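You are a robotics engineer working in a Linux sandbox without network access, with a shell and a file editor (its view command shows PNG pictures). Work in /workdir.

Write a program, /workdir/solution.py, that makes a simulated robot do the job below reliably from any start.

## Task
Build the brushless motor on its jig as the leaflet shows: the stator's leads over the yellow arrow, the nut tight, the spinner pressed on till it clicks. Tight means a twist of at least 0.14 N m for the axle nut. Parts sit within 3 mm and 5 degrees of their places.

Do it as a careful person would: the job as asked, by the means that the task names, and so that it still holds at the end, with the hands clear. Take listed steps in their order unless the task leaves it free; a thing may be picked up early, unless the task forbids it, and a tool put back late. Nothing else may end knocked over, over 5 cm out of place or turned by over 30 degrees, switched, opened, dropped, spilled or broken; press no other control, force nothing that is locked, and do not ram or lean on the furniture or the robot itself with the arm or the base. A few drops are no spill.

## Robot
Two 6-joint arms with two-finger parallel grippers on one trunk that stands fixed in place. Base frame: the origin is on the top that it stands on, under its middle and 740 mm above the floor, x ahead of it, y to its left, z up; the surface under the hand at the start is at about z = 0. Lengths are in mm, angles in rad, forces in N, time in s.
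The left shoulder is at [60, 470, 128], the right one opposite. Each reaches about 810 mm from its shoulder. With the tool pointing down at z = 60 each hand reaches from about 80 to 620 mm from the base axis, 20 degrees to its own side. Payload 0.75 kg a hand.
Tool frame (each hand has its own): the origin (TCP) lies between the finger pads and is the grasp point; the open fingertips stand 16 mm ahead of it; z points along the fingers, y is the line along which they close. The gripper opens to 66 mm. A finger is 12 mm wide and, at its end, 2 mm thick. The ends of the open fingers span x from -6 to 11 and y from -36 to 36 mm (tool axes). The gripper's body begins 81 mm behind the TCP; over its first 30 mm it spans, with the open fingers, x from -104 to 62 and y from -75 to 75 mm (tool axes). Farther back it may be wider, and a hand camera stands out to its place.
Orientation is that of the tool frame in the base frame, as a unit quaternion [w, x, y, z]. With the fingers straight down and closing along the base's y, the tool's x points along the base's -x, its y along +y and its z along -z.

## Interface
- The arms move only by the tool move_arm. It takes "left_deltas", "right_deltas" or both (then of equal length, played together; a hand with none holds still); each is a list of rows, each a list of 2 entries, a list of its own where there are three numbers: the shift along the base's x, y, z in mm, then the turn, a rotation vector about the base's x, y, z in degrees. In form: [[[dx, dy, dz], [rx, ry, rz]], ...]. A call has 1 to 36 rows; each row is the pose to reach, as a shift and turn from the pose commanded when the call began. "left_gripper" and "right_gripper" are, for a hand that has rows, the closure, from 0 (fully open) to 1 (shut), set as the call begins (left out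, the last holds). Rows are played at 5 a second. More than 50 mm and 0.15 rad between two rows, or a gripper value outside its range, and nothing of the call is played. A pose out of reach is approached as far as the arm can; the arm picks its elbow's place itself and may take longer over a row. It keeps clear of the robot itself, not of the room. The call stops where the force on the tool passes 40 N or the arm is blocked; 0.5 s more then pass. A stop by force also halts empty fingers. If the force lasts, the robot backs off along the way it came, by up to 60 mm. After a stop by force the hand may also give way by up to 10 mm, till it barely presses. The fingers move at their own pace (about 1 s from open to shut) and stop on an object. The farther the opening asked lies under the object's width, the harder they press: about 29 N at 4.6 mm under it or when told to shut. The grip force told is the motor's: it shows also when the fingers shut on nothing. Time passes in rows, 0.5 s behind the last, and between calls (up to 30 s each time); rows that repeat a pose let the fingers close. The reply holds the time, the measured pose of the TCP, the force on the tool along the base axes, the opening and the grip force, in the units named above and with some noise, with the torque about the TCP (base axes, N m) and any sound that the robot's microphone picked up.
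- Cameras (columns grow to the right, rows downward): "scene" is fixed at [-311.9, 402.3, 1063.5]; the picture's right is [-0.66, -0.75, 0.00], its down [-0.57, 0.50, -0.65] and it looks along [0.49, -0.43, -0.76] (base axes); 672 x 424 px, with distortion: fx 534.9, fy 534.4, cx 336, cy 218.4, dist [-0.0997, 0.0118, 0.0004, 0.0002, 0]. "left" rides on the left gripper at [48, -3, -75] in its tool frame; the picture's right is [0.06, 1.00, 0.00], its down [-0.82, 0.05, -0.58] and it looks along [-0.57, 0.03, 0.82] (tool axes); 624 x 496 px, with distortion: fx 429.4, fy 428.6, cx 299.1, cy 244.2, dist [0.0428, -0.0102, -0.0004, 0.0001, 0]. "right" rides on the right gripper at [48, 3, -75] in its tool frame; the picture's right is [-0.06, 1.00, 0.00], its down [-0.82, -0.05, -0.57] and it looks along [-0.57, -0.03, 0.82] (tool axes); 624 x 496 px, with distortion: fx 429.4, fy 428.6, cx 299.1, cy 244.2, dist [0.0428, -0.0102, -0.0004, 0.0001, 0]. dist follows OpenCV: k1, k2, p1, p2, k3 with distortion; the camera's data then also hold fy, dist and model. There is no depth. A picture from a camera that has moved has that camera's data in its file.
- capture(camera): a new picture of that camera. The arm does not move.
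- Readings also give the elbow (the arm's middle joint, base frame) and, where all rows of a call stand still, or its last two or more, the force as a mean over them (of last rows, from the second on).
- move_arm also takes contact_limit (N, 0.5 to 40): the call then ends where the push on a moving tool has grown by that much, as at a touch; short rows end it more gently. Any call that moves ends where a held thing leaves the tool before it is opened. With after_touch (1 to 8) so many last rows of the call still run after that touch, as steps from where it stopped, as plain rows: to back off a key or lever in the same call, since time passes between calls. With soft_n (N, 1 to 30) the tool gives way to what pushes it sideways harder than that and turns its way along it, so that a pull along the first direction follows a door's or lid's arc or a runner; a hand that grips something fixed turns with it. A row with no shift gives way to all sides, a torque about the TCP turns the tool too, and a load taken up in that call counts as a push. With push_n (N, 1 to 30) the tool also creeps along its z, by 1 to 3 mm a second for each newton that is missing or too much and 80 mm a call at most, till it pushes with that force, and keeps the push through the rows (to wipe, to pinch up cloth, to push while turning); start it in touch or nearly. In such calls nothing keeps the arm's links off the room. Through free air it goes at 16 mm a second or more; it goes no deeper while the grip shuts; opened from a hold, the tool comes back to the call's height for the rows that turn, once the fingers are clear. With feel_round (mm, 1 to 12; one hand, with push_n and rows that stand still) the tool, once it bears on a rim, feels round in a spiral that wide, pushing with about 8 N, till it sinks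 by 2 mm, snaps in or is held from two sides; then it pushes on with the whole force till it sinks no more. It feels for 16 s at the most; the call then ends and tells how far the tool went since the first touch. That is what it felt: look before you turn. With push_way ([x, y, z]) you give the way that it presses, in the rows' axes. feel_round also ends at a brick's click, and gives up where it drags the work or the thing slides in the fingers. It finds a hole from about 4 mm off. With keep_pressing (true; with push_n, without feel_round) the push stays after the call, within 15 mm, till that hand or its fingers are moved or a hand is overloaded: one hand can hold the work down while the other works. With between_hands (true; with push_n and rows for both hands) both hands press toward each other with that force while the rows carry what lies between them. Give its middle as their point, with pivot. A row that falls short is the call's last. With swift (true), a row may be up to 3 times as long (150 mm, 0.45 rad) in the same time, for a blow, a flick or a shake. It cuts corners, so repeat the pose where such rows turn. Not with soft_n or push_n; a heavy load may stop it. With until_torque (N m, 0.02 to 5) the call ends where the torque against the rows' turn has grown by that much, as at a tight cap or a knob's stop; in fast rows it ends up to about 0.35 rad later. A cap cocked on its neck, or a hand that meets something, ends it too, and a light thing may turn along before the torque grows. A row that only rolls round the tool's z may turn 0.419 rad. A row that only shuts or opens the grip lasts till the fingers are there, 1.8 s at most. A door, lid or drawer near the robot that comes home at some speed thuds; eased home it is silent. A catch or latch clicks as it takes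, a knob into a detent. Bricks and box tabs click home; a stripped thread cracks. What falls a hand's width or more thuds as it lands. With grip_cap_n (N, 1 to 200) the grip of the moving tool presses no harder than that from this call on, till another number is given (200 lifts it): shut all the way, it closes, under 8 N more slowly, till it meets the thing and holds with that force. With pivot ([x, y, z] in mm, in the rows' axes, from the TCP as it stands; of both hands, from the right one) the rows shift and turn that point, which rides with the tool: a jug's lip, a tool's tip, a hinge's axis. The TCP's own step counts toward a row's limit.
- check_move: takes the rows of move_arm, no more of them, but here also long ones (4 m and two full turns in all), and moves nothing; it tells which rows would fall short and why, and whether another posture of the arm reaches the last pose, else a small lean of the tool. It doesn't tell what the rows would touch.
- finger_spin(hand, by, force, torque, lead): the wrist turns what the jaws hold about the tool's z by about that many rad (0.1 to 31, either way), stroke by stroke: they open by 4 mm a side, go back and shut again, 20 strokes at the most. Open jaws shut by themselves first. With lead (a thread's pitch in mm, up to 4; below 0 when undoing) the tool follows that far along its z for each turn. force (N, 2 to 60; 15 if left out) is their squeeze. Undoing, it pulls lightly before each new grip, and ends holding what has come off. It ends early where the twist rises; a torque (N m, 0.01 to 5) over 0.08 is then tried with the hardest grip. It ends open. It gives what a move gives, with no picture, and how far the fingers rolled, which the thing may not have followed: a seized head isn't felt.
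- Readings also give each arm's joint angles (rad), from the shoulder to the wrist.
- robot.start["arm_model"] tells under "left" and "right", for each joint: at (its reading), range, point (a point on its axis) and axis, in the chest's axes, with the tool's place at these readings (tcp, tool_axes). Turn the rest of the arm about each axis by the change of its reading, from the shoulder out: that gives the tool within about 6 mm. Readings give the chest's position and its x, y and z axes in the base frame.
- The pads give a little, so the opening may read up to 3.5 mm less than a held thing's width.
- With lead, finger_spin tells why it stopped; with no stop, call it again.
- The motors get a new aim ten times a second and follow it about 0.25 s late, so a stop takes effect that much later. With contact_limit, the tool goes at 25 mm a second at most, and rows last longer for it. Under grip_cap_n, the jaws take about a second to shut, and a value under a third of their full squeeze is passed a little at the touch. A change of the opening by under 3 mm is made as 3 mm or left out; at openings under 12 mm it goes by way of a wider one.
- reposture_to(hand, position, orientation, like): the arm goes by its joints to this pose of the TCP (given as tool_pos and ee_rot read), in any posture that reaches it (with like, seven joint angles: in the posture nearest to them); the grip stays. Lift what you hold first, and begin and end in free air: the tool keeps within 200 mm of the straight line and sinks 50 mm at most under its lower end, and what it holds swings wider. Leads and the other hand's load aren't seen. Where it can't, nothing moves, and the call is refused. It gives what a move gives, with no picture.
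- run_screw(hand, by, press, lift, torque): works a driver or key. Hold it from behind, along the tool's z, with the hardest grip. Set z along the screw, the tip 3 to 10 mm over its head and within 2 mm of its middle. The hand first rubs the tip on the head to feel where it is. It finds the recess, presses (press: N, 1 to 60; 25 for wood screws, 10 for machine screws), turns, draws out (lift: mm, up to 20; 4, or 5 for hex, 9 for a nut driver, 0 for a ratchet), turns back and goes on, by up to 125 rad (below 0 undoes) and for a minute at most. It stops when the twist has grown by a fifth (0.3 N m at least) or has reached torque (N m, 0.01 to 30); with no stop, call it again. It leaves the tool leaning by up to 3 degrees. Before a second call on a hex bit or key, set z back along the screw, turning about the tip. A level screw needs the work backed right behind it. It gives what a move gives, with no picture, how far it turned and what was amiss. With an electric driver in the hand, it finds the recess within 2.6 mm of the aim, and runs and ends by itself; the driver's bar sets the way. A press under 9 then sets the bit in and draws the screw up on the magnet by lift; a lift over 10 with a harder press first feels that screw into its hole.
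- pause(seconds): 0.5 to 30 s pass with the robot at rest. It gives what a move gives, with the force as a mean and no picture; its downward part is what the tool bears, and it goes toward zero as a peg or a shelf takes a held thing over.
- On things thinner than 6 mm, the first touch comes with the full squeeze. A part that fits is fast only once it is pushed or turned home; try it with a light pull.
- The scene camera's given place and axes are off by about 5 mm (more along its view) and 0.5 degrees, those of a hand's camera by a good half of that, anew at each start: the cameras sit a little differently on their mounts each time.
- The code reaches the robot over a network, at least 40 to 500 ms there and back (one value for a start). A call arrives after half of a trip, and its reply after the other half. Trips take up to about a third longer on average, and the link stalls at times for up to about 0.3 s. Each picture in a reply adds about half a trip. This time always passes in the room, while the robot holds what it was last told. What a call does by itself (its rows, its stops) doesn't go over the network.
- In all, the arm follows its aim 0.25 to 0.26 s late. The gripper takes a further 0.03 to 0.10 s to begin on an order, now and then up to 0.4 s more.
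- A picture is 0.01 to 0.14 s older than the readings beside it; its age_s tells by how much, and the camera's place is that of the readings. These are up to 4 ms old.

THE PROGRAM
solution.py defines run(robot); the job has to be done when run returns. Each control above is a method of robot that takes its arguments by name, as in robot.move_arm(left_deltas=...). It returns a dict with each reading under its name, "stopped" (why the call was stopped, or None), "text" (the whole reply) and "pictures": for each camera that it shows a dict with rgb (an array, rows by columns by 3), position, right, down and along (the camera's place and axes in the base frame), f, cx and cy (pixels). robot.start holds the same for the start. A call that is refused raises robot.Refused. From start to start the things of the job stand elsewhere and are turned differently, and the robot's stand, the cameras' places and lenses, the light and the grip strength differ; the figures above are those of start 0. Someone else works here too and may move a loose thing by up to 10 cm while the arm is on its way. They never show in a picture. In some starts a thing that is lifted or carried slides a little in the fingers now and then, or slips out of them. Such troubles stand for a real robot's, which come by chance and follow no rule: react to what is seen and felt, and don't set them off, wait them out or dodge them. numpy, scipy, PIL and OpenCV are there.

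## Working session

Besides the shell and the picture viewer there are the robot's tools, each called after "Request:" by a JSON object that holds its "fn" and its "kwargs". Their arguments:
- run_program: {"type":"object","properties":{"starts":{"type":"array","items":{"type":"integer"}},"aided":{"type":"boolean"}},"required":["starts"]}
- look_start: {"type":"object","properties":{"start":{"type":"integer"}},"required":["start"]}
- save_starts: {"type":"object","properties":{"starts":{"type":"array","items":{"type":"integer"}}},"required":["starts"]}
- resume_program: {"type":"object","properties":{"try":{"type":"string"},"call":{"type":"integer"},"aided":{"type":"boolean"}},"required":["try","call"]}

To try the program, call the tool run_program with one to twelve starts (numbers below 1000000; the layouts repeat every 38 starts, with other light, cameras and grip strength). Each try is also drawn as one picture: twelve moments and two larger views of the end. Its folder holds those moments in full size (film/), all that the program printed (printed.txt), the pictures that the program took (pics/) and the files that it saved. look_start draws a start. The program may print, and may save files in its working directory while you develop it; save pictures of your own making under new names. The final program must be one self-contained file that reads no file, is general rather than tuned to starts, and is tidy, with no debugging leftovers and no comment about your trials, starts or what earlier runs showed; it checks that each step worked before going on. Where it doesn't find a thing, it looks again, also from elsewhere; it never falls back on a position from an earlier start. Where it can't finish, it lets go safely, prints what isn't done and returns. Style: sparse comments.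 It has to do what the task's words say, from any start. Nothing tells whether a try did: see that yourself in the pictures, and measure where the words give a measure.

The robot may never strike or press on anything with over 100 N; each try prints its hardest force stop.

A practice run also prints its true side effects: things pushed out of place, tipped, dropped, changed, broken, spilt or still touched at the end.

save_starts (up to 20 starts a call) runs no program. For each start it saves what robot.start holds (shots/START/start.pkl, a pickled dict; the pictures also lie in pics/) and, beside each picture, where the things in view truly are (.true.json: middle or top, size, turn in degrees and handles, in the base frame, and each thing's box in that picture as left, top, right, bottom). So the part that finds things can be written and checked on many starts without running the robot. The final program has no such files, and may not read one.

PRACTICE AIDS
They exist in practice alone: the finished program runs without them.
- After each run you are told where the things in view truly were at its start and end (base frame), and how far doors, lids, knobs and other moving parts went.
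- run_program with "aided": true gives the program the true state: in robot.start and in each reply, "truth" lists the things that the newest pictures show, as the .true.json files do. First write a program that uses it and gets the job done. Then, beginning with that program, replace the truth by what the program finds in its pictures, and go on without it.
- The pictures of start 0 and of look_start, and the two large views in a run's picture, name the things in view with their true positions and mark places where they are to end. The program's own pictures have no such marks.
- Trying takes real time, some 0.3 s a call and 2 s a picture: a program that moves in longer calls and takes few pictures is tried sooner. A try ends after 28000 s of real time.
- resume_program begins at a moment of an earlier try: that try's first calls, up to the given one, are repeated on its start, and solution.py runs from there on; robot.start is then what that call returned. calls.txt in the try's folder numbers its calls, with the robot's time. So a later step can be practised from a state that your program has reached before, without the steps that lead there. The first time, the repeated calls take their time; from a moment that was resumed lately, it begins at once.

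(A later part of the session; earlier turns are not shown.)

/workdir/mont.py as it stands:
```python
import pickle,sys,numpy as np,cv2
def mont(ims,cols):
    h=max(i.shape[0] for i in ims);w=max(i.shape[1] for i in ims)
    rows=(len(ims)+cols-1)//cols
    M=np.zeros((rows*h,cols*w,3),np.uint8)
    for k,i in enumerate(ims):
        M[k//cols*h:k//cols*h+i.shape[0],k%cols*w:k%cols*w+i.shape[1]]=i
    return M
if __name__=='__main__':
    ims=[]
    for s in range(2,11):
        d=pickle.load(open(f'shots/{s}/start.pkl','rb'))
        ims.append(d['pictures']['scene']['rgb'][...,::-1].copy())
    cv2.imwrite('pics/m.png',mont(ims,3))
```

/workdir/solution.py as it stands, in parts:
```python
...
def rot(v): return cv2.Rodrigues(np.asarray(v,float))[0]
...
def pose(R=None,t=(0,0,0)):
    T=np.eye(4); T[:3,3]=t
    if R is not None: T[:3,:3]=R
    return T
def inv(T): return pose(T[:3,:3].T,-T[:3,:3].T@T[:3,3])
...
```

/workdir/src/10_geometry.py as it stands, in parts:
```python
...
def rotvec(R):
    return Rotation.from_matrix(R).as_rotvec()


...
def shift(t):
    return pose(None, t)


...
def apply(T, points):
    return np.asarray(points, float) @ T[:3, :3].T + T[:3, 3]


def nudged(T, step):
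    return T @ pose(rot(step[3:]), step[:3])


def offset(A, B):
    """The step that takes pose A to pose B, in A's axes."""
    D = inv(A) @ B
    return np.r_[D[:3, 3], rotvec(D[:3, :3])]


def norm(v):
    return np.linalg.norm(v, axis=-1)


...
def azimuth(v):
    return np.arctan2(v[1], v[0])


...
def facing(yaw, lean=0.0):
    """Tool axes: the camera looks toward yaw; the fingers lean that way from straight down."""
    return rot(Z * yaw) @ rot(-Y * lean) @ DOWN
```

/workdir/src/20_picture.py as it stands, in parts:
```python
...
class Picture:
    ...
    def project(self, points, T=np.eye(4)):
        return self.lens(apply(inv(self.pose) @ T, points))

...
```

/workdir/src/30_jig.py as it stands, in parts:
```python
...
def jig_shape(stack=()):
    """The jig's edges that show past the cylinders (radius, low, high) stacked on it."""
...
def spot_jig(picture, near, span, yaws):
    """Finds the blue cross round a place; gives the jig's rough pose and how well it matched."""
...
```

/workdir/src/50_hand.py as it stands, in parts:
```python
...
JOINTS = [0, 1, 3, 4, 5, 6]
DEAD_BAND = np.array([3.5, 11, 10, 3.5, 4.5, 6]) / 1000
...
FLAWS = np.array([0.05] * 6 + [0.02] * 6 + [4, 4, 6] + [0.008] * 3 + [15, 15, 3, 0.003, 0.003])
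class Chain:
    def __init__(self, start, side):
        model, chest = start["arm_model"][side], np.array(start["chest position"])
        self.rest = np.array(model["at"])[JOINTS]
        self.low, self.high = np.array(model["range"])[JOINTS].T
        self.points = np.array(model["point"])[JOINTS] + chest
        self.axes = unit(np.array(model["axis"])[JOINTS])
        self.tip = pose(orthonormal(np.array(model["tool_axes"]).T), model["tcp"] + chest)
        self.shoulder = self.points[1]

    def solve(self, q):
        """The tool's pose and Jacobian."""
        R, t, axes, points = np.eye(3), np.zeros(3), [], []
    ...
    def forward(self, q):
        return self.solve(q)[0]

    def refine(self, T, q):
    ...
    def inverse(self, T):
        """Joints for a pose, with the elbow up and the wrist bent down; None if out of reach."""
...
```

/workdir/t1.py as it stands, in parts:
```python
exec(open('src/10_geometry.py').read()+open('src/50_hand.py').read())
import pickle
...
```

```bash
cd /workdir; python3 - <<'E'
s=open('src/50_hand.py').read()
s=s.replace("""        self.shoulder = self.points[1]
""","""        self.shoulder = self.points[1]
        straight, J = self.solve(np.r_[self.rest[:3], 0, 0, 0])
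        self.signs = np.sign((straight[:3, :3].T @ J[3:])[[2, 1, 2], [3, 4, 5]])
""")
s+='''

class Hand:
    """One arm. Its poses are true ones: the readings corrected by what its camera saw of the jig."""

    def __init__(self, robot, side):
        self.robot, self.side = robot, side
        self.chain = Chain(robot.start, side)
        self.note(robot.start)
        self.aim = self.q.copy()
        self.lag = np.array([-DEAD_BAND, DEAD_BAND])
        self.seat = inv(self.chain.forward(self.q)) @ Picture(robot.start["pictures"][side]).told
        self.fingers = inv(self.seat)
        self.flaws = np.zeros(len(FLAWS))
        self.sights = []

    def note(self, reply):
        self.reply = reply
        w, *xyz = reply[self.side + "_ee_rot"]
        read = pose(Rotation.from_quat([*xyz, w]).as_matrix(), reply[self.side + "_tool_pos"])
        self.q = self.chain.refine(read, np.array(reply[self.side + "_joint angles"])[JOINTS])
        self.width = reply[self.side + "_width"]
        self.force = np.array(reply[self.side + "_wrist_force"])

    def camera(self, q, flaws=None):
        f = self.flaws if flaws is None else flaws
        load = -self.chain.solve(q)[1][2] / 400
        base = pose(rot([f[21], f[22], 0]), f[18:21])
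        return base @ self.chain.forward(q + f[:6] + f[6:12] * load) @ nudged(self.seat, f[12:18])

    def tool(self, q=None):
        return self.camera(self.q if q is None else q) @ self.fingers

    def joints(self, T):
        read = T
        for _ in range(3):
            q = self.chain.inverse(read)
            if q is None:
                return None
            read = T @ inv(self.tool(q)) @ self.chain.forward(q)
        return self.chain.inverse(read)

    def look(self):
        picture = Picture(self.robot.capture(camera=self.side)["pictures"][self.side])
        picture.q = self.chain.refine(picture.told @ inv(self.seat), self.q)
        picture.pose = self.camera(picture.q)
        return picture

    def learn(self, picture, jig, fit):
        """Adds a sight of the jig to the arm's calibration."""
        play = np.diag([0.25] * 3 + [0.0012] * 3) ** 2
        spread = 4 * np.linalg.inv(fit.info + 1e-6 * np.eye(6)) + play
        self.sights.append((picture.q, inv(picture.pose) @ fit.pose, np.linalg.inv(np.linalg.cholesky(spread))))

        def misses(z):
            seen = [weight @ offset(T, inv(self.camera(q, z * FLAWS)) @ jig) for q, T, weight in self.sights]
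            return np.concatenate([z, *seen])

        self.flaws = FLAWS * least_squares(misses, self.flaws / FLAWS, method="lm", ftol=1e-4, xtol=1e-4).x
        picture.pose = self.camera(picture.q)

    def play(self, aims, **options):
        """Sends joint aims as rows; tells whether they were all played."""
        start = self.chain.forward(self.aim)
        rows = []
        for T in map(self.chain.forward, aims):
            turn = np.degrees(rotvec(T[:3, :3] @ start[:3, :3].T))
            rows.append([(T[:3, 3] - start[:3, 3]).round(3).tolist(), turn.round(4).tolist()])
        self.note(self.robot.move_arm(**{self.side + "_deltas": rows}, **options))
        done = not self.reply["stopped"] and not any("out of reach" in key for key in self.reply)
        self.aim = np.array(aims[-1]) if done else self.q + self.lag.mean(0)
        return done

    def follow(self, path, **options):
        """Goes through joint poses, leading each joint by the lag that its friction causes."""
        path = np.array([self.q, *path])
        ways = np.clip(np.diff(path, axis=0) / 0.001, -1, 1)
        aims = path[1:] + self.lag.mean(0) + ways * (self.lag[1] - self.lag[0]) / 2
        for first in range(0, len(aims), 30):
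            if not self.play(aims[first:first + 30], **options):
                return False
        for j in np.flatnonzero((abs(ways[-1]) == 1) & (abs(path[-1] - path[-5:][0]) > 0.006)):
            self.lag[:, j] += 0.6 * (self.aim[j] - self.q[j] - self.lag[int(ways[-1, j] > 0), j])
        return True

    def settle(self, T, sideways=0.5, upright=1.0, angle=0.015, point=(0, 0, 0), tries=14):
        """Nudges the sticking joints till the tool, or a point on it, is where T puts it."""
        scale = np.array([sideways, sideways, upright, angle, angle, 1.5 * angle])
        for _ in range(tries):
            now = self.tool()
            miss = np.r_[apply(T, point) - apply(now, point), rotvec(T[:3, :3] @ now[:3, :3].T)] / scale
            if max(norm(miss[:2]), abs(miss[2]), norm(miss[3:5]), abs(miss[5])) < 1:
                return True
            J = self.chain.solve(self.q)[1]
            J[:3] += np.cross(J[3:].T, now[:3, :3] @ point).T
            step = cheapest_step(J / scale[:, None], miss)
            way, before = (step > 0).astype(int), self.q
            lead = np.where(step == 0, np.clip(self.aim - before, *(self.lag + [[1], [-1]] * DEAD_BAND * 0.6)),
                            self.lag[way, range(6)])
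            if not self.play([before + step + lead]):
                return False
            for j in np.flatnonzero(step):
                change = self.aim[j] - self.q[j] - self.lag[way[j], j]
                if abs(self.q[j] - before[j]) < 0.001:
                    change = np.sign(step[j]) * max(0.001, 0.2 * DEAD_BAND[j], 0.6 * abs(step[j]))
                else:
                    change *= 0.6
                self.lag[way[j], j] += change
                self.lag[1 - way[j], j] += 0.4 * change
            half = np.clip((self.lag[1] - self.lag[0]) / 2, 0.6 * DEAD_BAND, 1.6 * DEAD_BAND)
            self.lag = self.lag.mean(0) + [-half, half]
        return False


def cheapest_step(J, miss):
    """The joint step that best removes a miss, moving few joints, as each lands with some scatter."""
    best = (np.inf, None)
    for choice in range(1, 64):
        used = (choice >> np.arange(6)) % 2 == 1
        step = np.zeros(6)
        step[used] = np.linalg.lstsq(J[:, used], miss, rcond=None)[0]
        scatter = np.where(abs(step) > 0.003, 0.0015, 0.0025) * used
        cost = ((miss - J @ step) ** 2).sum() + ((J * scatter) ** 2).sum()
        if cost < best[0]:
            best = (cost, step)
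    return best[1]

'''
open('src/50_hand.py','w').write(s)
E
cat > devlog.py <<'E'

import pickle as _pk, time as _tm
class Spy:
    def __init__(s,robot):
        s._r=robot; s.start=robot.start; s.Refused=robot.Refused; s.log=[]; s.truth=robot.start.get('truth'); s.n=0; s.f=open('dev.txt','w')
    def __getattr__(s,name):
        fn=getattr(s._r,name)
        def call(**kw):
            o=fn(**kw); s.n+=1
            if 'truth' in o: s.truth=o['truth']
            s.log.append((s.n,name,kw,{k:v for k,v in o.items()}))
            return o
        return call
    def say(s,*a):
        with np.printoptions(suppress=True,precision=2,linewidth=200): print(f'[{s.n}]',*a,file=s.f,flush=True)
    def save(s,**extra): _pk.dump(dict(start=dict(s.start),log=s.log,**extra),open('log.pkl','wb'))
E
cat > build.sh <<'E'
#!/bin/bash
cd /workdir; cat src/*.py "$@" > solution.py; python3 -c "import ast;ast.parse(open('solution.py').read())"
E
chmod +x build.sh
cat > d1.py <<'E'
def glide(h,T,**kw):
    q=h.joints(T)
    if q is None: return False
    n=int(max(norm(h.tool()[:3,3]-T[:3,3])/30,abs(q-h.q).max()/.07))+1
    return h.follow([h.q+(q-h.q)*k/n for k in range(1,n+1)],**kw)
def aimcam(h,target,yaw,pitch,dist):
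    R=facing(yaw,pitch-np.radians(35)); cam=R@inv(h.fingers)[:3,:3]
    return pose(cam,target-cam[:,2]*dist)@h.fingers
def run(robot):
    r=Spy(robot); t0=_tm.time()
    L,R=Hand(r,'left'),Hand(r,'right'); pics=[]
    def shot(h,tag):
        p=h.look(); pics.append((tag,h.side,len(r.log)-1,p.q,h.width)); return p
    truth=r.truth
    glide(L,pose(facing(-.4),[330,400,260]))
    J=np.array([t['centre'] for t in truth if t['name']=='motor jig'][0])*[1,1,0]; jig=shift(J)
    def calib(h,views):
        for k,(yaw,pitch,dist) in enumerate(views):
            a=azimuth(J-h.chain.shoulder); T=aimcam(h,J+Z*35,a+yaw,pitch,dist)
            if h.joints(T) is None: r.say('unreach',k); continue
            ok=glide(h,T); p=shot(h,'cal')
            g,sc=spot_jig(p,J,40,np.radians([-8,-4,0,4,8])) if k<3 else (jig,1)
            f=Fit([p],jig_shape(),g,[30,30,30,.1,.1,.1],(10,7,5,3,2,2))
            r.say(h.side,ok,round(sc,2),f.hits,round(f.quality,2),offset(jig,f.pose)*[1,1,1,57,57,57])
            if f.quality>.55: h.learn(p,jig,f); h.fingers=inv(nudged(h.seat,h.flaws[12:18]))
        r.say('flaws',h.flaws[:12]*1000,h.flaws[12:15],h.flaws[15:18]*1000,h.flaws[18:])
    calib(R,[(0,.15,330),(0,.15,200),(1.2,.6,200),(2.3,.4,200),(0,.6,200),(-1.2,.6,200),(-2.3,.4,200),(-.6,.3,260),(0,.6,190)])
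    a=azimuth(J-R.chain.shoulder); rng=np.random.default_rng(1)
    for k in range(8):
        T=pose(facing(a),J+[0,0,125]+rng.normal(size=3)*[1,1,.3]*(10 if k%2 else 2)); n=r.n
        if k%2: glide(R,T)
        e0=R.tool()[:3,3]-T[:3,3]; ok=R.settle(T); r.say('settle',ok,r.n-n,e0,R.tool()[:3,3]-T[:3,3],R.lag*1000 if k==7 else '')
    def closeups(h,names):
        for t in truth:
            if t['name'] not in names: continue
            c=np.array(t['centre']); a=azimuth(c-h.chain.shoulder)
            for k,(yaw,pitch,dist) in enumerate([(0,.15,200),(0,.6,150),(1.2,.75,170)]):
                if c[0]>J[0]+110 and k: yaw=np.pi-a-.9*k if h is R else 0; dist=180
                T=aimcam(h,c,a+yaw,pitch,dist)
                if norm(c[:2]-J[:2])<130: T[2,3]=max(T[2,3],115)
                if h.joints(T) is None: continue
                if k==0:
                    U=h.tool(); U[2,3]=max(U[2,3],135); glide(h,U); glide(h,shift(Z*max(0,135-T[2,3]))@T)
                glide(h,T); shot(h,t['name'])
        U=h.tool(); U[2,3]=170; glide(h,U)
    closeups(R,['rotor bell','axle collar','axle nut','spinner cap'])
    for p in([300,-200],[370,-420],[230,-380]):
        p=np.array([*p,300.]); glide(R,pose(facing(azimuth(p-R.chain.shoulder),-.35),p)); shot(R,'survey')
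    glide(R,pose(facing(0),[330,-450,260]))
    calib(L,[(0,.6,380),(.5,.7,350),(-.5,.7,350),(0,.9,300)])
    closeups(L,['wound stator','ball bearing','brass spacer'])
    for p in([330,100],[200,50]):
        p=np.array([*p,280.]); glide(L,pose(facing(azimuth(p-L.chain.shoulder),-.2),p)); shot(L,'survey')
    glide(L,pose(facing(.8),[250,330,70]))
    for g in(0,.35,.62,.78,1):
        L.play([L.aim]*6,left_gripper=g); shot(L,'fingers')
    glide(L,pose(facing(0),[330,450,260]))
    r.capture(camera='scene'); r.say('time',_tm.time()-t0,_tm.process_time())
    r.save(pics=pics,flaws={h.side:(h.flaws,h.seat) for h in(L,R)})
E
./build.sh devlog.py d1.py
```

```text
(no output)
```

Request:
{"fn": "run_program", "kwargs": {"starts": [1], "aided": true}}

```text
start 1: the program crashed; ended at 44 s after 19 calls; force stops 0; side effects: none; picture: runs/007_start1/film.png
truly, at the start (base frame, mm): wound stator middle [109.0, 65.0, 9.0], turned -124.0 degrees; ball bearing middle [175.0, 86.0, 23.0], turned -60.0 degrees; ball bearing middle [228.0, -5.0, 23.0], turned -60.0 degrees; brass spacer middle [310.0, 42.0, 24.0], turned -60.0 degrees; rotor bell middle [317.0, -317.0, 33.0], turned -52.0 degrees; axle collar middle [266.0, -345.0, 22.0], turned -62.0 degrees; axle nut middle [456.0, -87.0, 7.0], turned -19.0 degrees; spinner cap middle [385.0, -423.0, 31.0], turned -63.0 degrees; stator parts board middle [250.0, 66.0, 17.0], turned -60.0 degrees; motor jig middle [330.0, -150.0, 43.0], turned -90.0 degrees; rotor parts board middle [335.0, -359.0, 17.0], turned -62.0 degrees; motor leaflet middle [610.0, -137.0, 133.0], turned -89.0 degrees
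truly, at the end (base frame, mm): wound stator middle [109.0, 65.0, 9.0], turned -124.0 degrees; ball bearing middle [175.0, 86.0, 23.0], turned -60.0 degrees; ball bearing middle [228.0, -5.0, 23.0], turned -60.0 degrees; brass spacer middle [310.0, 42.0, 24.0], turned -60.0 degrees; rotor bell middle [317.0, -317.0, 33.0], turned -52.0 degrees; axle collar middle [266.0, -345.0, 22.0], turned -62.0 degrees; axle nut middle [456.0, -87.0, 7.0], turned -19.0 degrees; spinner cap middle [385.0, -423.0, 31.0], turned -63.0 degrees; motor jig middle [330.0, -150.0, 43.0], turned -90.0 degrees; rotor parts board middle [335.0, -359.0, 17.0], turned -62.0 degrees; stator parts board middle [250.0, 66.0, 17.0], turned -60.0 degrees; motor leaflet middle [610.0, -137.0, 133.0], turned -89.0 degrees
Traceback (most recent call last):
  File "solution.py", line 565, in run
    e0=R.tool()[:3,3]-T[:3,3]; ok=R.settle(T); r.say('settle',ok,r.n-n,e0,R.tool()[:3,3]-T[:3,3],R.lag*1000 if k==7 else '')
                                  ~~~~~~~~^^^
  File "solution.py", line 490, in settle
    if not self.play([before + step + lead]):
           ~~~~~~~~~^^^^^^^^^^^^^^^^^^^^^^^^
  File "solution.py", line 459, in play
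    self.note(self.robot.move_arm(**{self.side + "_deltas": rows}, **options))
              ~~~~~~~~~~~~~~~~~~~^^^^^^^^^^^^^^^^^^^^^^^^^^^^^^^^^^^^^^^^^^^^
  File "solution.py", line 526, in call
    o=fn(**kw); s.n+=1
Refused: row 1 steps farther than a row can; nothing moved
```

```bash
cd /workdir; cat runs/007*/dev.txt
```

```text
[1] unreach 0
[3] right True 0.84 214 0.91 [  7.5  -10.94   6.77  -3.25  -0.41   2.72]
[5] right True 0.81 156 0.86 [-0.2  -1.17 -0.35  0.35  0.12 -0.12]
[7] right True 1 179 0.9 [-0.33  1.42  0.91 -0.03 -0.25 -0.01]
[10] right True 1 158 0.87 [-0.77 -0.26  2.13 -0.36  0.46  0.04]
[12] right True 1 165 0.92 [-0.06 -0.1   0.07  0.35  0.31  0.13]
[14] right True 1 193 0.9 [-0.07  0.24  0.26 -0.01 -0.23  0.19]
[16] right True 1 200 0.87 [ 0.09 -0.17  0.25  0.   -0.17 -0.02]
[18] right True 1 170 0.87 [-0.74 -0.56  1.08 -0.43  0.39 -0.02]
[18] flaws [-20.45  12.93 -17.47  50.93 -30.94  18.54  -0.    -7.64  10.33  -8.15 -13.02   0.  ] [-0.01 -2.26  5.18] [-5.08  1.01  1.28] [-9.79 -2.42 -0.34 -0.   -0.  ]
```

```bash
cd /workdir; python3 - <<'E'
s=open('src/50_hand.py').read()
s=s.replace("""            step = cheapest_step(J / scale[:, None], miss)
""","""            step = cheapest_step(J / scale[:, None], miss)
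            step /= max(1, abs(step).max() / 0.03)
""")
open('src/50_hand.py','w').write(s)
s=open('d1.py').read()
s=s.replace("if k%2: glide(R,T)","if k%2 or k==0: glide(R,T)").replace("(0,.15,330)","(0,.45,300)").replace("r.save(pics","r.save(pics")
open('d1.py','w').write(s)
E
./build.sh devlog.py d1.py
```

```text
(no output)
```

Request:
{"fn": "run_program", "kwargs": {"starts": [1,2,7,9], "aided": true}}

```text
start 1: the program ran to its end; ended at 213 s after 142 calls; force stops 0; side effects: none; picture: runs/008_start1/film.png
truly, at the start (base frame, mm): wound stator middle [109.0, 65.0, 9.0], turned -124.0 degrees; ball bearing middle [175.0, 86.0, 23.0], turned -60.0 degrees; ball bearing middle [228.0, -5.0, 23.0], turned -60.0 degrees; brass spacer middle [310.0, 42.0, 24.0], turned -60.0 degrees; rotor bell middle [317.0, -317.0, 33.0], turned -52.0 degrees; axle collar middle [266.0, -345.0, 22.0], turned -62.0 degrees; axle nut middle [456.0, -87.0, 7.0], turned -19.0 degrees; spinner cap middle [385.0, -423.0, 31.0], turned -63.0 degrees; stator parts board middle [250.0, 66.0, 17.0], turned -60.0 degrees; motor jig middle [330.0, -150.0, 43.0], turned -90.0 degrees; rotor parts board middle [335.0, -359.0, 17.0], turned -62.0 degrees; motor leaflet middle [610.0, -137.0, 133.0], turned -89.0 degrees
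truly, at the end (base frame, mm): wound stator middle [109.0, 65.0, 9.0], turned -124.0 degrees; ball bearing middle [175.0, 86.0, 23.0], turned -60.0 degrees; ball bearing middle [228.0, -5.0, 23.0], turned -60.0 degrees; brass spacer middle [310.0, 42.0, 24.0], turned -60.0 degrees; rotor bell middle [317.0, -317.0, 33.0], turned -52.0 degrees; axle collar middle [266.0, -345.0, 22.0], turned -62.0 degrees; axle nut middle [456.0, -87.0, 7.0], turned -19.0 degrees; spinner cap middle [385.0, -423.0, 31.0], turned -63.0 degrees; rotor parts board middle [335.0, -359.0, 17.0], turned -62.0 degrees; motor jig middle [330.0, -150.0, 43.0], turned -90.0 degrees; motor leaflet middle [610.0, -137.0, 133.0], turned -89.0 degrees

start 2: the program ran to its end; ended at 245 s after 161 calls; force stops 0; side effects: none; picture: runs/008_start2/film.png
truly, at the start (base frame, mm): wound stator middle [419.0, 135.0, 23.0], turned -25.0 degrees; ball bearing middle [302.0, 140.0, 23.0], turned -109.0 degrees; ball bearing middle [268.0, 40.0, 23.0], turned -109.0 degrees; brass spacer middle [358.0, 10.0, 24.0], turned -109.0 degrees; rotor bell middle [199.0, -287.0, 21.0], turned -154.0 degrees; axle collar middle [272.0, -282.0, 22.0], turned -86.0 degrees; axle nut middle [345.0, -476.0, 7.0], turned -159.0 degrees; spinner cap middle [444.0, -428.0, 19.0], turned 14.0 degrees; rotor parts board middle [330.0, -323.0, 17.0], turned -86.0 degrees; motor jig middle [330.0, -150.0, 43.0], turned -90.0 degrees; motor leaflet middle [593.0, -103.0, 133.0], turned -91.0 degrees
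truly, at the end (base frame, mm): wound stator middle [419.0, 135.0, 23.0], turned -25.0 degrees; ball bearing middle [302.0, 140.0, 23.0], turned -109.0 degrees; ball bearing middle [268.0, 40.0, 23.0], turned -109.0 degrees; brass spacer middle [358.0, 10.0, 24.0], turned -109.0 degrees; rotor bell middle [199.0, -287.0, 21.0], turned -154.0 degrees; axle collar middle [272.0, -282.0, 22.0], turned -86.0 degrees; axle nut middle [345.0, -476.0, 7.0], turned -159.0 degrees; spinner cap middle [444.0, -428.0, 19.0], turned 14.0 degrees; rotor parts board middle [330.0, -323.0, 17.0], turned -86.0 degrees; motor jig middle [330.0, -150.0, 43.0], turned -90.0 degrees

start 7: the program ran to its end; ended at 286 s after 148 calls; force stops 0; side effects: none; picture: runs/008_start7/film.png
truly, at the start (base frame, mm): wound stator middle [176.0, 51.0, 14.0], turned -154.0 degrees; ball bearing middle [259.0, 135.0, 23.0], turned -99.0 degrees; ball bearing middle [243.0, 31.0, 23.0], turned -99.0 degrees; brass spacer middle [337.0, 17.0, 24.0], turned -99.0 degrees; rotor bell middle [205.0, -90.0, 21.0], turned -9.0 degrees; axle collar middle [317.0, -285.0, 22.0], turned -84.0 degrees; axle nut middle [421.0, -276.0, 19.0], turned 20.0 degrees; spinner cap middle [222.0, -214.0, 19.0], turned -146.0 degrees; stator parts board middle [305.0, 72.0, 17.0], turned -99.0 degrees; motor jig middle [330.0, -150.0, 43.0], turned -90.0 degrees; rotor parts board middle [376.0, -325.0, 17.0], turned -84.0 degrees; motor leaflet middle [600.0, -150.0, 133.0], turned -91.0 degrees
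truly, at the end (base frame, mm): wound stator middle [176.0, 51.0, 14.0], turned -154.0 degrees; ball bearing middle [259.0, 135.0, 23.0], turned -99.0 degrees; ball bearing middle [243.0, 31.0, 23.0], turned -99.0 degrees; brass spacer middle [337.0, 17.0, 24.0], turned -99.0 degrees; rotor bell middle [124.0, -62.0, 21.0], turned 0.0 degrees; axle collar middle [317.0, -285.0, 22.0], turned -84.0 degrees; axle nut middle [421.0, -276.0, 19.0], turned 20.0 degrees; spinner cap middle [222.0, -214.0, 19.0], turned -146.0 degrees; rotor parts board middle [376.0, -325.0, 17.0], turned -84.0 degrees; motor jig middle [330.0, -150.0, 43.0], turned -90.0 degrees; motor leaflet middle [600.0, -150.0, 133.0], turned -91.0 degrees

start 9: the program ran to its end; ended at 218 s after 146 calls; force stops 0; side effects: none; picture: runs/008_start9/film.png
truly, at the start (base frame, mm): wound stator middle [305.0, 150.0, 18.0], turned -77.0 degrees; ball bearing middle [251.0, 91.0, 23.0], turned -75.0 degrees; ball bearing middle [278.0, -10.0, 23.0], turned -75.0 degrees; brass spacer middle [370.0, 14.0, 24.0], turned -75.0 degrees; rotor bell middle [267.0, -388.0, 27.0], turned -77.0 degrees; axle collar middle [333.0, -338.0, 22.0], turned -93.0 degrees; axle nut middle [185.0, -106.0, 7.0], turned 37.0 degrees; spinner cap middle [460.0, -159.0, 19.0], turned 95.0 degrees; stator parts board middle [319.0, 52.0, 17.0], turned -75.0 degrees; motor jig middle [330.0, -150.0, 43.0], turned -90.0 degrees; rotor parts board middle [386.0, -385.0, 17.0], turned -93.0 degrees; motor leaflet middle [612.0, -136.0, 133.0], turned -92.0 degrees
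truly, at the end (base frame, mm): wound stator middle [305.0, 150.0, 18.0], turned -77.0 degrees; ball bearing middle [251.0, 91.0, 23.0], turned -75.0 degrees; ball bearing middle [278.0, -10.0, 23.0], turned -75.0 degrees; brass spacer middle [370.0, 14.0, 24.0], turned -75.0 degrees; rotor bell middle [267.0, -388.0, 27.0], turned -77.0 degrees; axle collar middle [333.0, -338.0, 22.0], turned -93.0 degrees; axle nut middle [185.0, -106.0, 7.0], turned 37.0 degrees; spinner cap middle [460.0, -159.0, 19.0], turned 95.0 degrees; rotor parts board middle [386.0, -385.0, 17.0], turned -93.0 degrees; motor jig middle [330.0, -150.0, 43.0], turned -90.0 degrees
```

```bash
cd /workdir; cat runs/008_start1/dev.txt; grep -hE "settle|flaws|time" runs/008_start[279]/dev.txt
```

```text
[3] right True 0.79 155 0.87 [  7.11 -16.53   2.47  -3.54  -0.59   2.24]
[5] right True 0.9 229 0.96 [ 0.4   0.73  0.75 -0.03  0.12  0.31]
[7] right True 0.81 157 0.86 [-0.52 -1.76 -0.83  0.12  0.02  0.01]
[9] right True 1 179 0.9 [-0.04  0.65  1.26 -0.05 -0.36  0.06]
[12] right True 1 156 0.87 [-1.06 -0.81  1.28 -0.42  0.46  0.11]
[14] right True 1 165 0.92 [-0.11  0.04  0.03  0.23  0.31  0.11]
[16] right True 1 194 0.91 [-0.07 -0.11  0.27  0.03 -0.28  0.19]
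[18] right True 1 198 0.86 [ 0.04 -0.21  0.19 -0.11 -0.11 -0.02]
[20] right True 1 167 0.85 [-0.89 -0.8   0.67 -0.38  0.36 -0.  ]
[20] flaws [-17.49   4.9  -11.8   49.98 -27.92  21.82   0.    -3.57   4.05  -1.62  -8.61   0.  ] [ 0.16 -2.06  4.76] [-4.21  1.36  1.59] [-8.3  -2.26 -1.66  0.   -0.  ]
[29] settle True 9 [ 2.11 -2.54  0.49] [0.01 0.09 0.25] 
[32] settle True 3 [-2.43 -0.95 -2.43] [ 0.2  -0.12  0.06] 
[36] settle True 4 [-11.76   7.77   1.18] [0.32 0.   0.47] 
[42] settle True 6 [1.09 0.19 0.96] [-0.27 -0.18 -0.08] 
[46] settle True 4 [4.14 0.43 1.85] [0.3  0.3  0.55] 
[51] settle True 5 [ 0.36 -0.35  1.26] [ 0.05 -0.34 -0.48] 
[55] settle True 4 [ 7.61  0.57 -1.37] [ 0.21 -0.04 -0.14] 
[60] settle True 5 [-1.42  1.47 -0.07] [-0.21 -0.26  0.46] [[ -1.22 -14.22 -18.65 -12.32  -6.69   0.9 ]
 [  6.42   9.84  -2.22  -7.32   0.63   8.1 ]]
[94] unreach 0
[94] unreach 1
[96] left True 0.77 160 0.91 [ -0.71 -13.66   6.59  -1.48  -0.68   1.25]
[98] left True 1 134 0.88 [-0.34 -0.47 -1.38 -0.18  0.38  0.17]
[98] flaws [ -8.5   -1.38  11.33  -8.52  21.82 -30.48  -0.     1.3   -1.67  -1.04  -0.22   0.  ] [ 0.86  1.17 -0.85] [-2.6  -0.96  0.08] [3.29 0.61 0.47 0.   0.  ]
[142] time 256.5309889316559 2.823004443
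[20] flaws [-13.43   0.32 -11.23  53.71  24.67  -9.43   0.    -0.92   1.36  -2.41  -5.95   0.  ] [ 3.04 -0.45  0.96] [-12.7   -0.46  -1.3 ] [ 3.11 -3.94 -0.55  0.    0.  ]
[26] settle True 6 [ 2.7  -2.84 -0.82] [ 0.31 -0.36 -0.38] 
[32] settle True 6 [-0.46 -0.39 -0.58] [ 0.16  0.11 -0.48] 
[37] settle True 5 [-11.79   8.     0.64] [-0.17 -0.33 -0.13] 
[41] settle True 4 [ 1.6  -1.44  0.46] [-0.07  0.06  0.84] 
[48] settle True 7 [4.34 0.67 2.77] [-0.39 -0.2   0.26] 
[58] settle True 10 [ 0.82 -1.69 -0.76] [ 0.48 -0.08  0.07] 
[70] settle True 12 [ 8.03  0.83 -0.82] [-0.32 -0.19  0.52] 
[73] settle True 3 [-0.51  1.65  0.74] [-0.24 -0.25 -0.9 ] [[ -3.62 -15.76 -19.32 -11.23  -2.11  -1.78]
[117] flaws [-11.82  -0.67  -0.37  31.28  21.25 -10.77  -0.     0.38  -3.78  -0.21  -1.48   0.  ] [-0.4  -0.86 -5.18] [-2.22 -4.14 -2.5 ] [ 0.4   4.7   0.56 -0.    0.  ]
[161] time 283.5105526447296 3.011573413
[20] flaws [  7.73  13.03 -20.39 -34.26  59.12   0.37   0.    -8.32  14.22   3.23 -12.59   0.  ] [ 1.67  2.83 -3.21] [-7.71  2.49  1.35] [8.55 0.85 0.04 0.   0.  ]
[26] settle True 6 [ 1.66 -2.03 -0.22] [-0.01  0.15 -0.32] 
[31] settle True 5 [-1.13 -1.28 -1.87] [-0.04  0.4  -0.24] 
[36] settle True 5 [-12.     8.29   0.88] [0.18 0.21 0.78] 
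[40] settle True 4 [-0.76 -0.69 -1.29] [-0.39  0.3  -0.03] 
[48] settle True 8 [4.02 0.91 1.9 ] [ 0.17 -0.35 -0.45] 
[57] settle True 9 [-0.09 -2.04 -1.01] [0.18 0.43 0.58] 
[59] settle True 2 [ 7.73  1.34 -0.3 ] [-0.13  0.08  0.27] 
[61] settle True 2 [-1.33  0.54 -0.89] [-0.12  0.14 -0.76] [[ -3.71 -16.38 -18.1  -10.58  -3.42  -3.59]
[104] flaws [ 18.05   4.67   2.28 -10.67   3.54 -78.12   0.     0.99   0.26   0.06   0.01  -0.  ] [ 0.39 -0.67 -0.52] [ 0.45 -0.58  1.94] [ 6.54  8.54 -0.14 -0.    0.  ]
[148] time 312.3401381969452 2.882494383
[20] flaws [  0.54  -5.5    0.1    9.58 -27.58   7.72   0.    -0.55   2.69  -5.78  -9.05   0.  ] [-0.11 -0.57  0.55] [-5.39 -1.   -0.43] [-3.32 -1.83 -1.39  0.    0.  ]
[33] settle True 13 [ 1.31 -1.65 -1.  ] [-0.31 -0.15 -0.11] 
[37] settle True 4 [-0.11  0.01 -1.77] [-0.32 -0.2  -0.26] 
[43] settle True 6 [-12.28   7.69   0.86] [-0.17 -0.16  0.75] 
[48] settle True 5 [ 0.56 -0.9   0.35] [-0.35  0.2   0.96] 
[59] settle True 11 [4.07 0.81 2.89] [-0.4   0.04  0.2 ] 
[64] settle True 5 [1.23 1.   0.08] [ 0.43 -0.21  0.34] 
[66] settle True 2 [ 7.98  0.7  -0.55] [0.03 0.21 0.6 ] 
[68] settle True 2 [-1.54  0.   -0.47] [ 0.26 -0.4   0.03] [[ -1.53 -14.31 -20.92  -8.77  -3.56   1.46]
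[106] flaws [ 10.81   6.39  -1.42 -71.68 -16.62  46.59  -0.    -0.5    2.96   0.49   1.3   -0.  ] [-1.32 -1.64 -1.82] [ 0.58  0.85 -0.56] [-12.66  -4.19  -0.15  -0.    -0.  ]
[146] time 251.17925548553467 2.854377548
```

```bash
cd /workdir
cat > ds.py <<'E'
import glob,pickle
exec(''.join(open(f).read() for f in sorted(glob.glob('/workdir/src/*.py'))))
from mont import mont
np.set_printoptions(suppress=True,precision=2,linewidth=200)
class FR:
    def __init__(s,st): s.start=st
def load(run):
    d=pickle.load(open(f'/workdir/runs/{run}/log.pkl','rb')); H={}
    for side in('left','right'):
        h=Hand(FR(d['start']),side); h.flaws,h.seat=d['flaws'][side][:2]; h.fingers=inv(nudged(h.seat,h.flaws[12:18])); H[side]=h
    out=[]
    for tag,side,i,q,w in d['pics']:
        p=Picture(d['log'][i][3]['pictures'][side]); p.q=q; p.pose=H[side].camera(q); p.tag=tag; p.side=side; p.width=w; p.hand=H[side]; p.n=i+1; p.run=run
        p.truth=[l[3]['truth'] for l in d['log'][:i+2] if 'truth' in l[3]][-1]; p.truth0=d['start']['truth']; out.append(p)
    return out,H,d
def bgr(p,gain=1): return np.clip(p.rgb[...,::-1]*gain,0,255).astype(np.uint8)
def crop(p,c,r,sc,pts=(),gain=1,label=None):
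    M=np.array([[sc,0,sc*(r-c[0])],[0,sc,sc*(r-c[1])]],float)
    im=cv2.warpAffine(bgr(p,gain),M,(int(2*r*sc),)*2,flags=cv2.INTER_CUBIC)
    for k,P in enumerate(pts):
        for u in np.reshape(P,(-1,2)):
            u=(u-c+r)*sc; cv2.circle(im,(int(round(u[0])),int(round(u[1]))),1,[(0,255,0),(255,0,255),(255,255,0),(0,0,255)][k%4],-1)
    if label: cv2.putText(im,label,(3,14),0,.5,(0,255,255),1)
    return im
def show(ims,cols): cv2.imwrite('/workdir/pics/m.png',mont(ims,cols))
E
cat > t2.py <<'E'
from ds import *
P,H,d=load('008_start9')
F=[p for p in P if p.tag=='fingers']
print([p.width for p in F])
ims=[]
for p in (F[0],F[2],F[4]):
    T=p.pose@p.hand.fingers; w=p.width/2
    pts=p.project([[x,s*w,16] for s in(-1,1) for x in(-6,0,6)],T)
    im=cv2.resize((255*(bgr(p)/255.)**.6).astype(np.uint8),None,fx=1,fy=1)
    for u in pts: cv2.circle(im,tuple(np.round(u).astype(int).tolist()),1,(0,255,0),-1)
    ims.append(im)
p=F[0]; p.rgb=255*(p.rgb/255)**.6;T=p.pose@p.hand.fingers; w=p.width/2
for s in(-1,1): ims.append(crop(p,p.project([0,s*w,5],T),62,4,[p.project([[x,s*w,16] for x in(-6,0,6)],T)]))
p=F[4]; p.rgb=255*(p.rgb/255)**.6;T=p.pose@p.hand.fingers; w=p.width/2
ims.append(crop(p,p.project([0,s*w,5],T),62,4,[p.project([[x,s*w,16] for x in(-6,0,6)],T)]))
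show(ims,3)
E
python3 t2.py
```

```text
[66.0, 42.9, 25.0, 15.1, 0.0]
```

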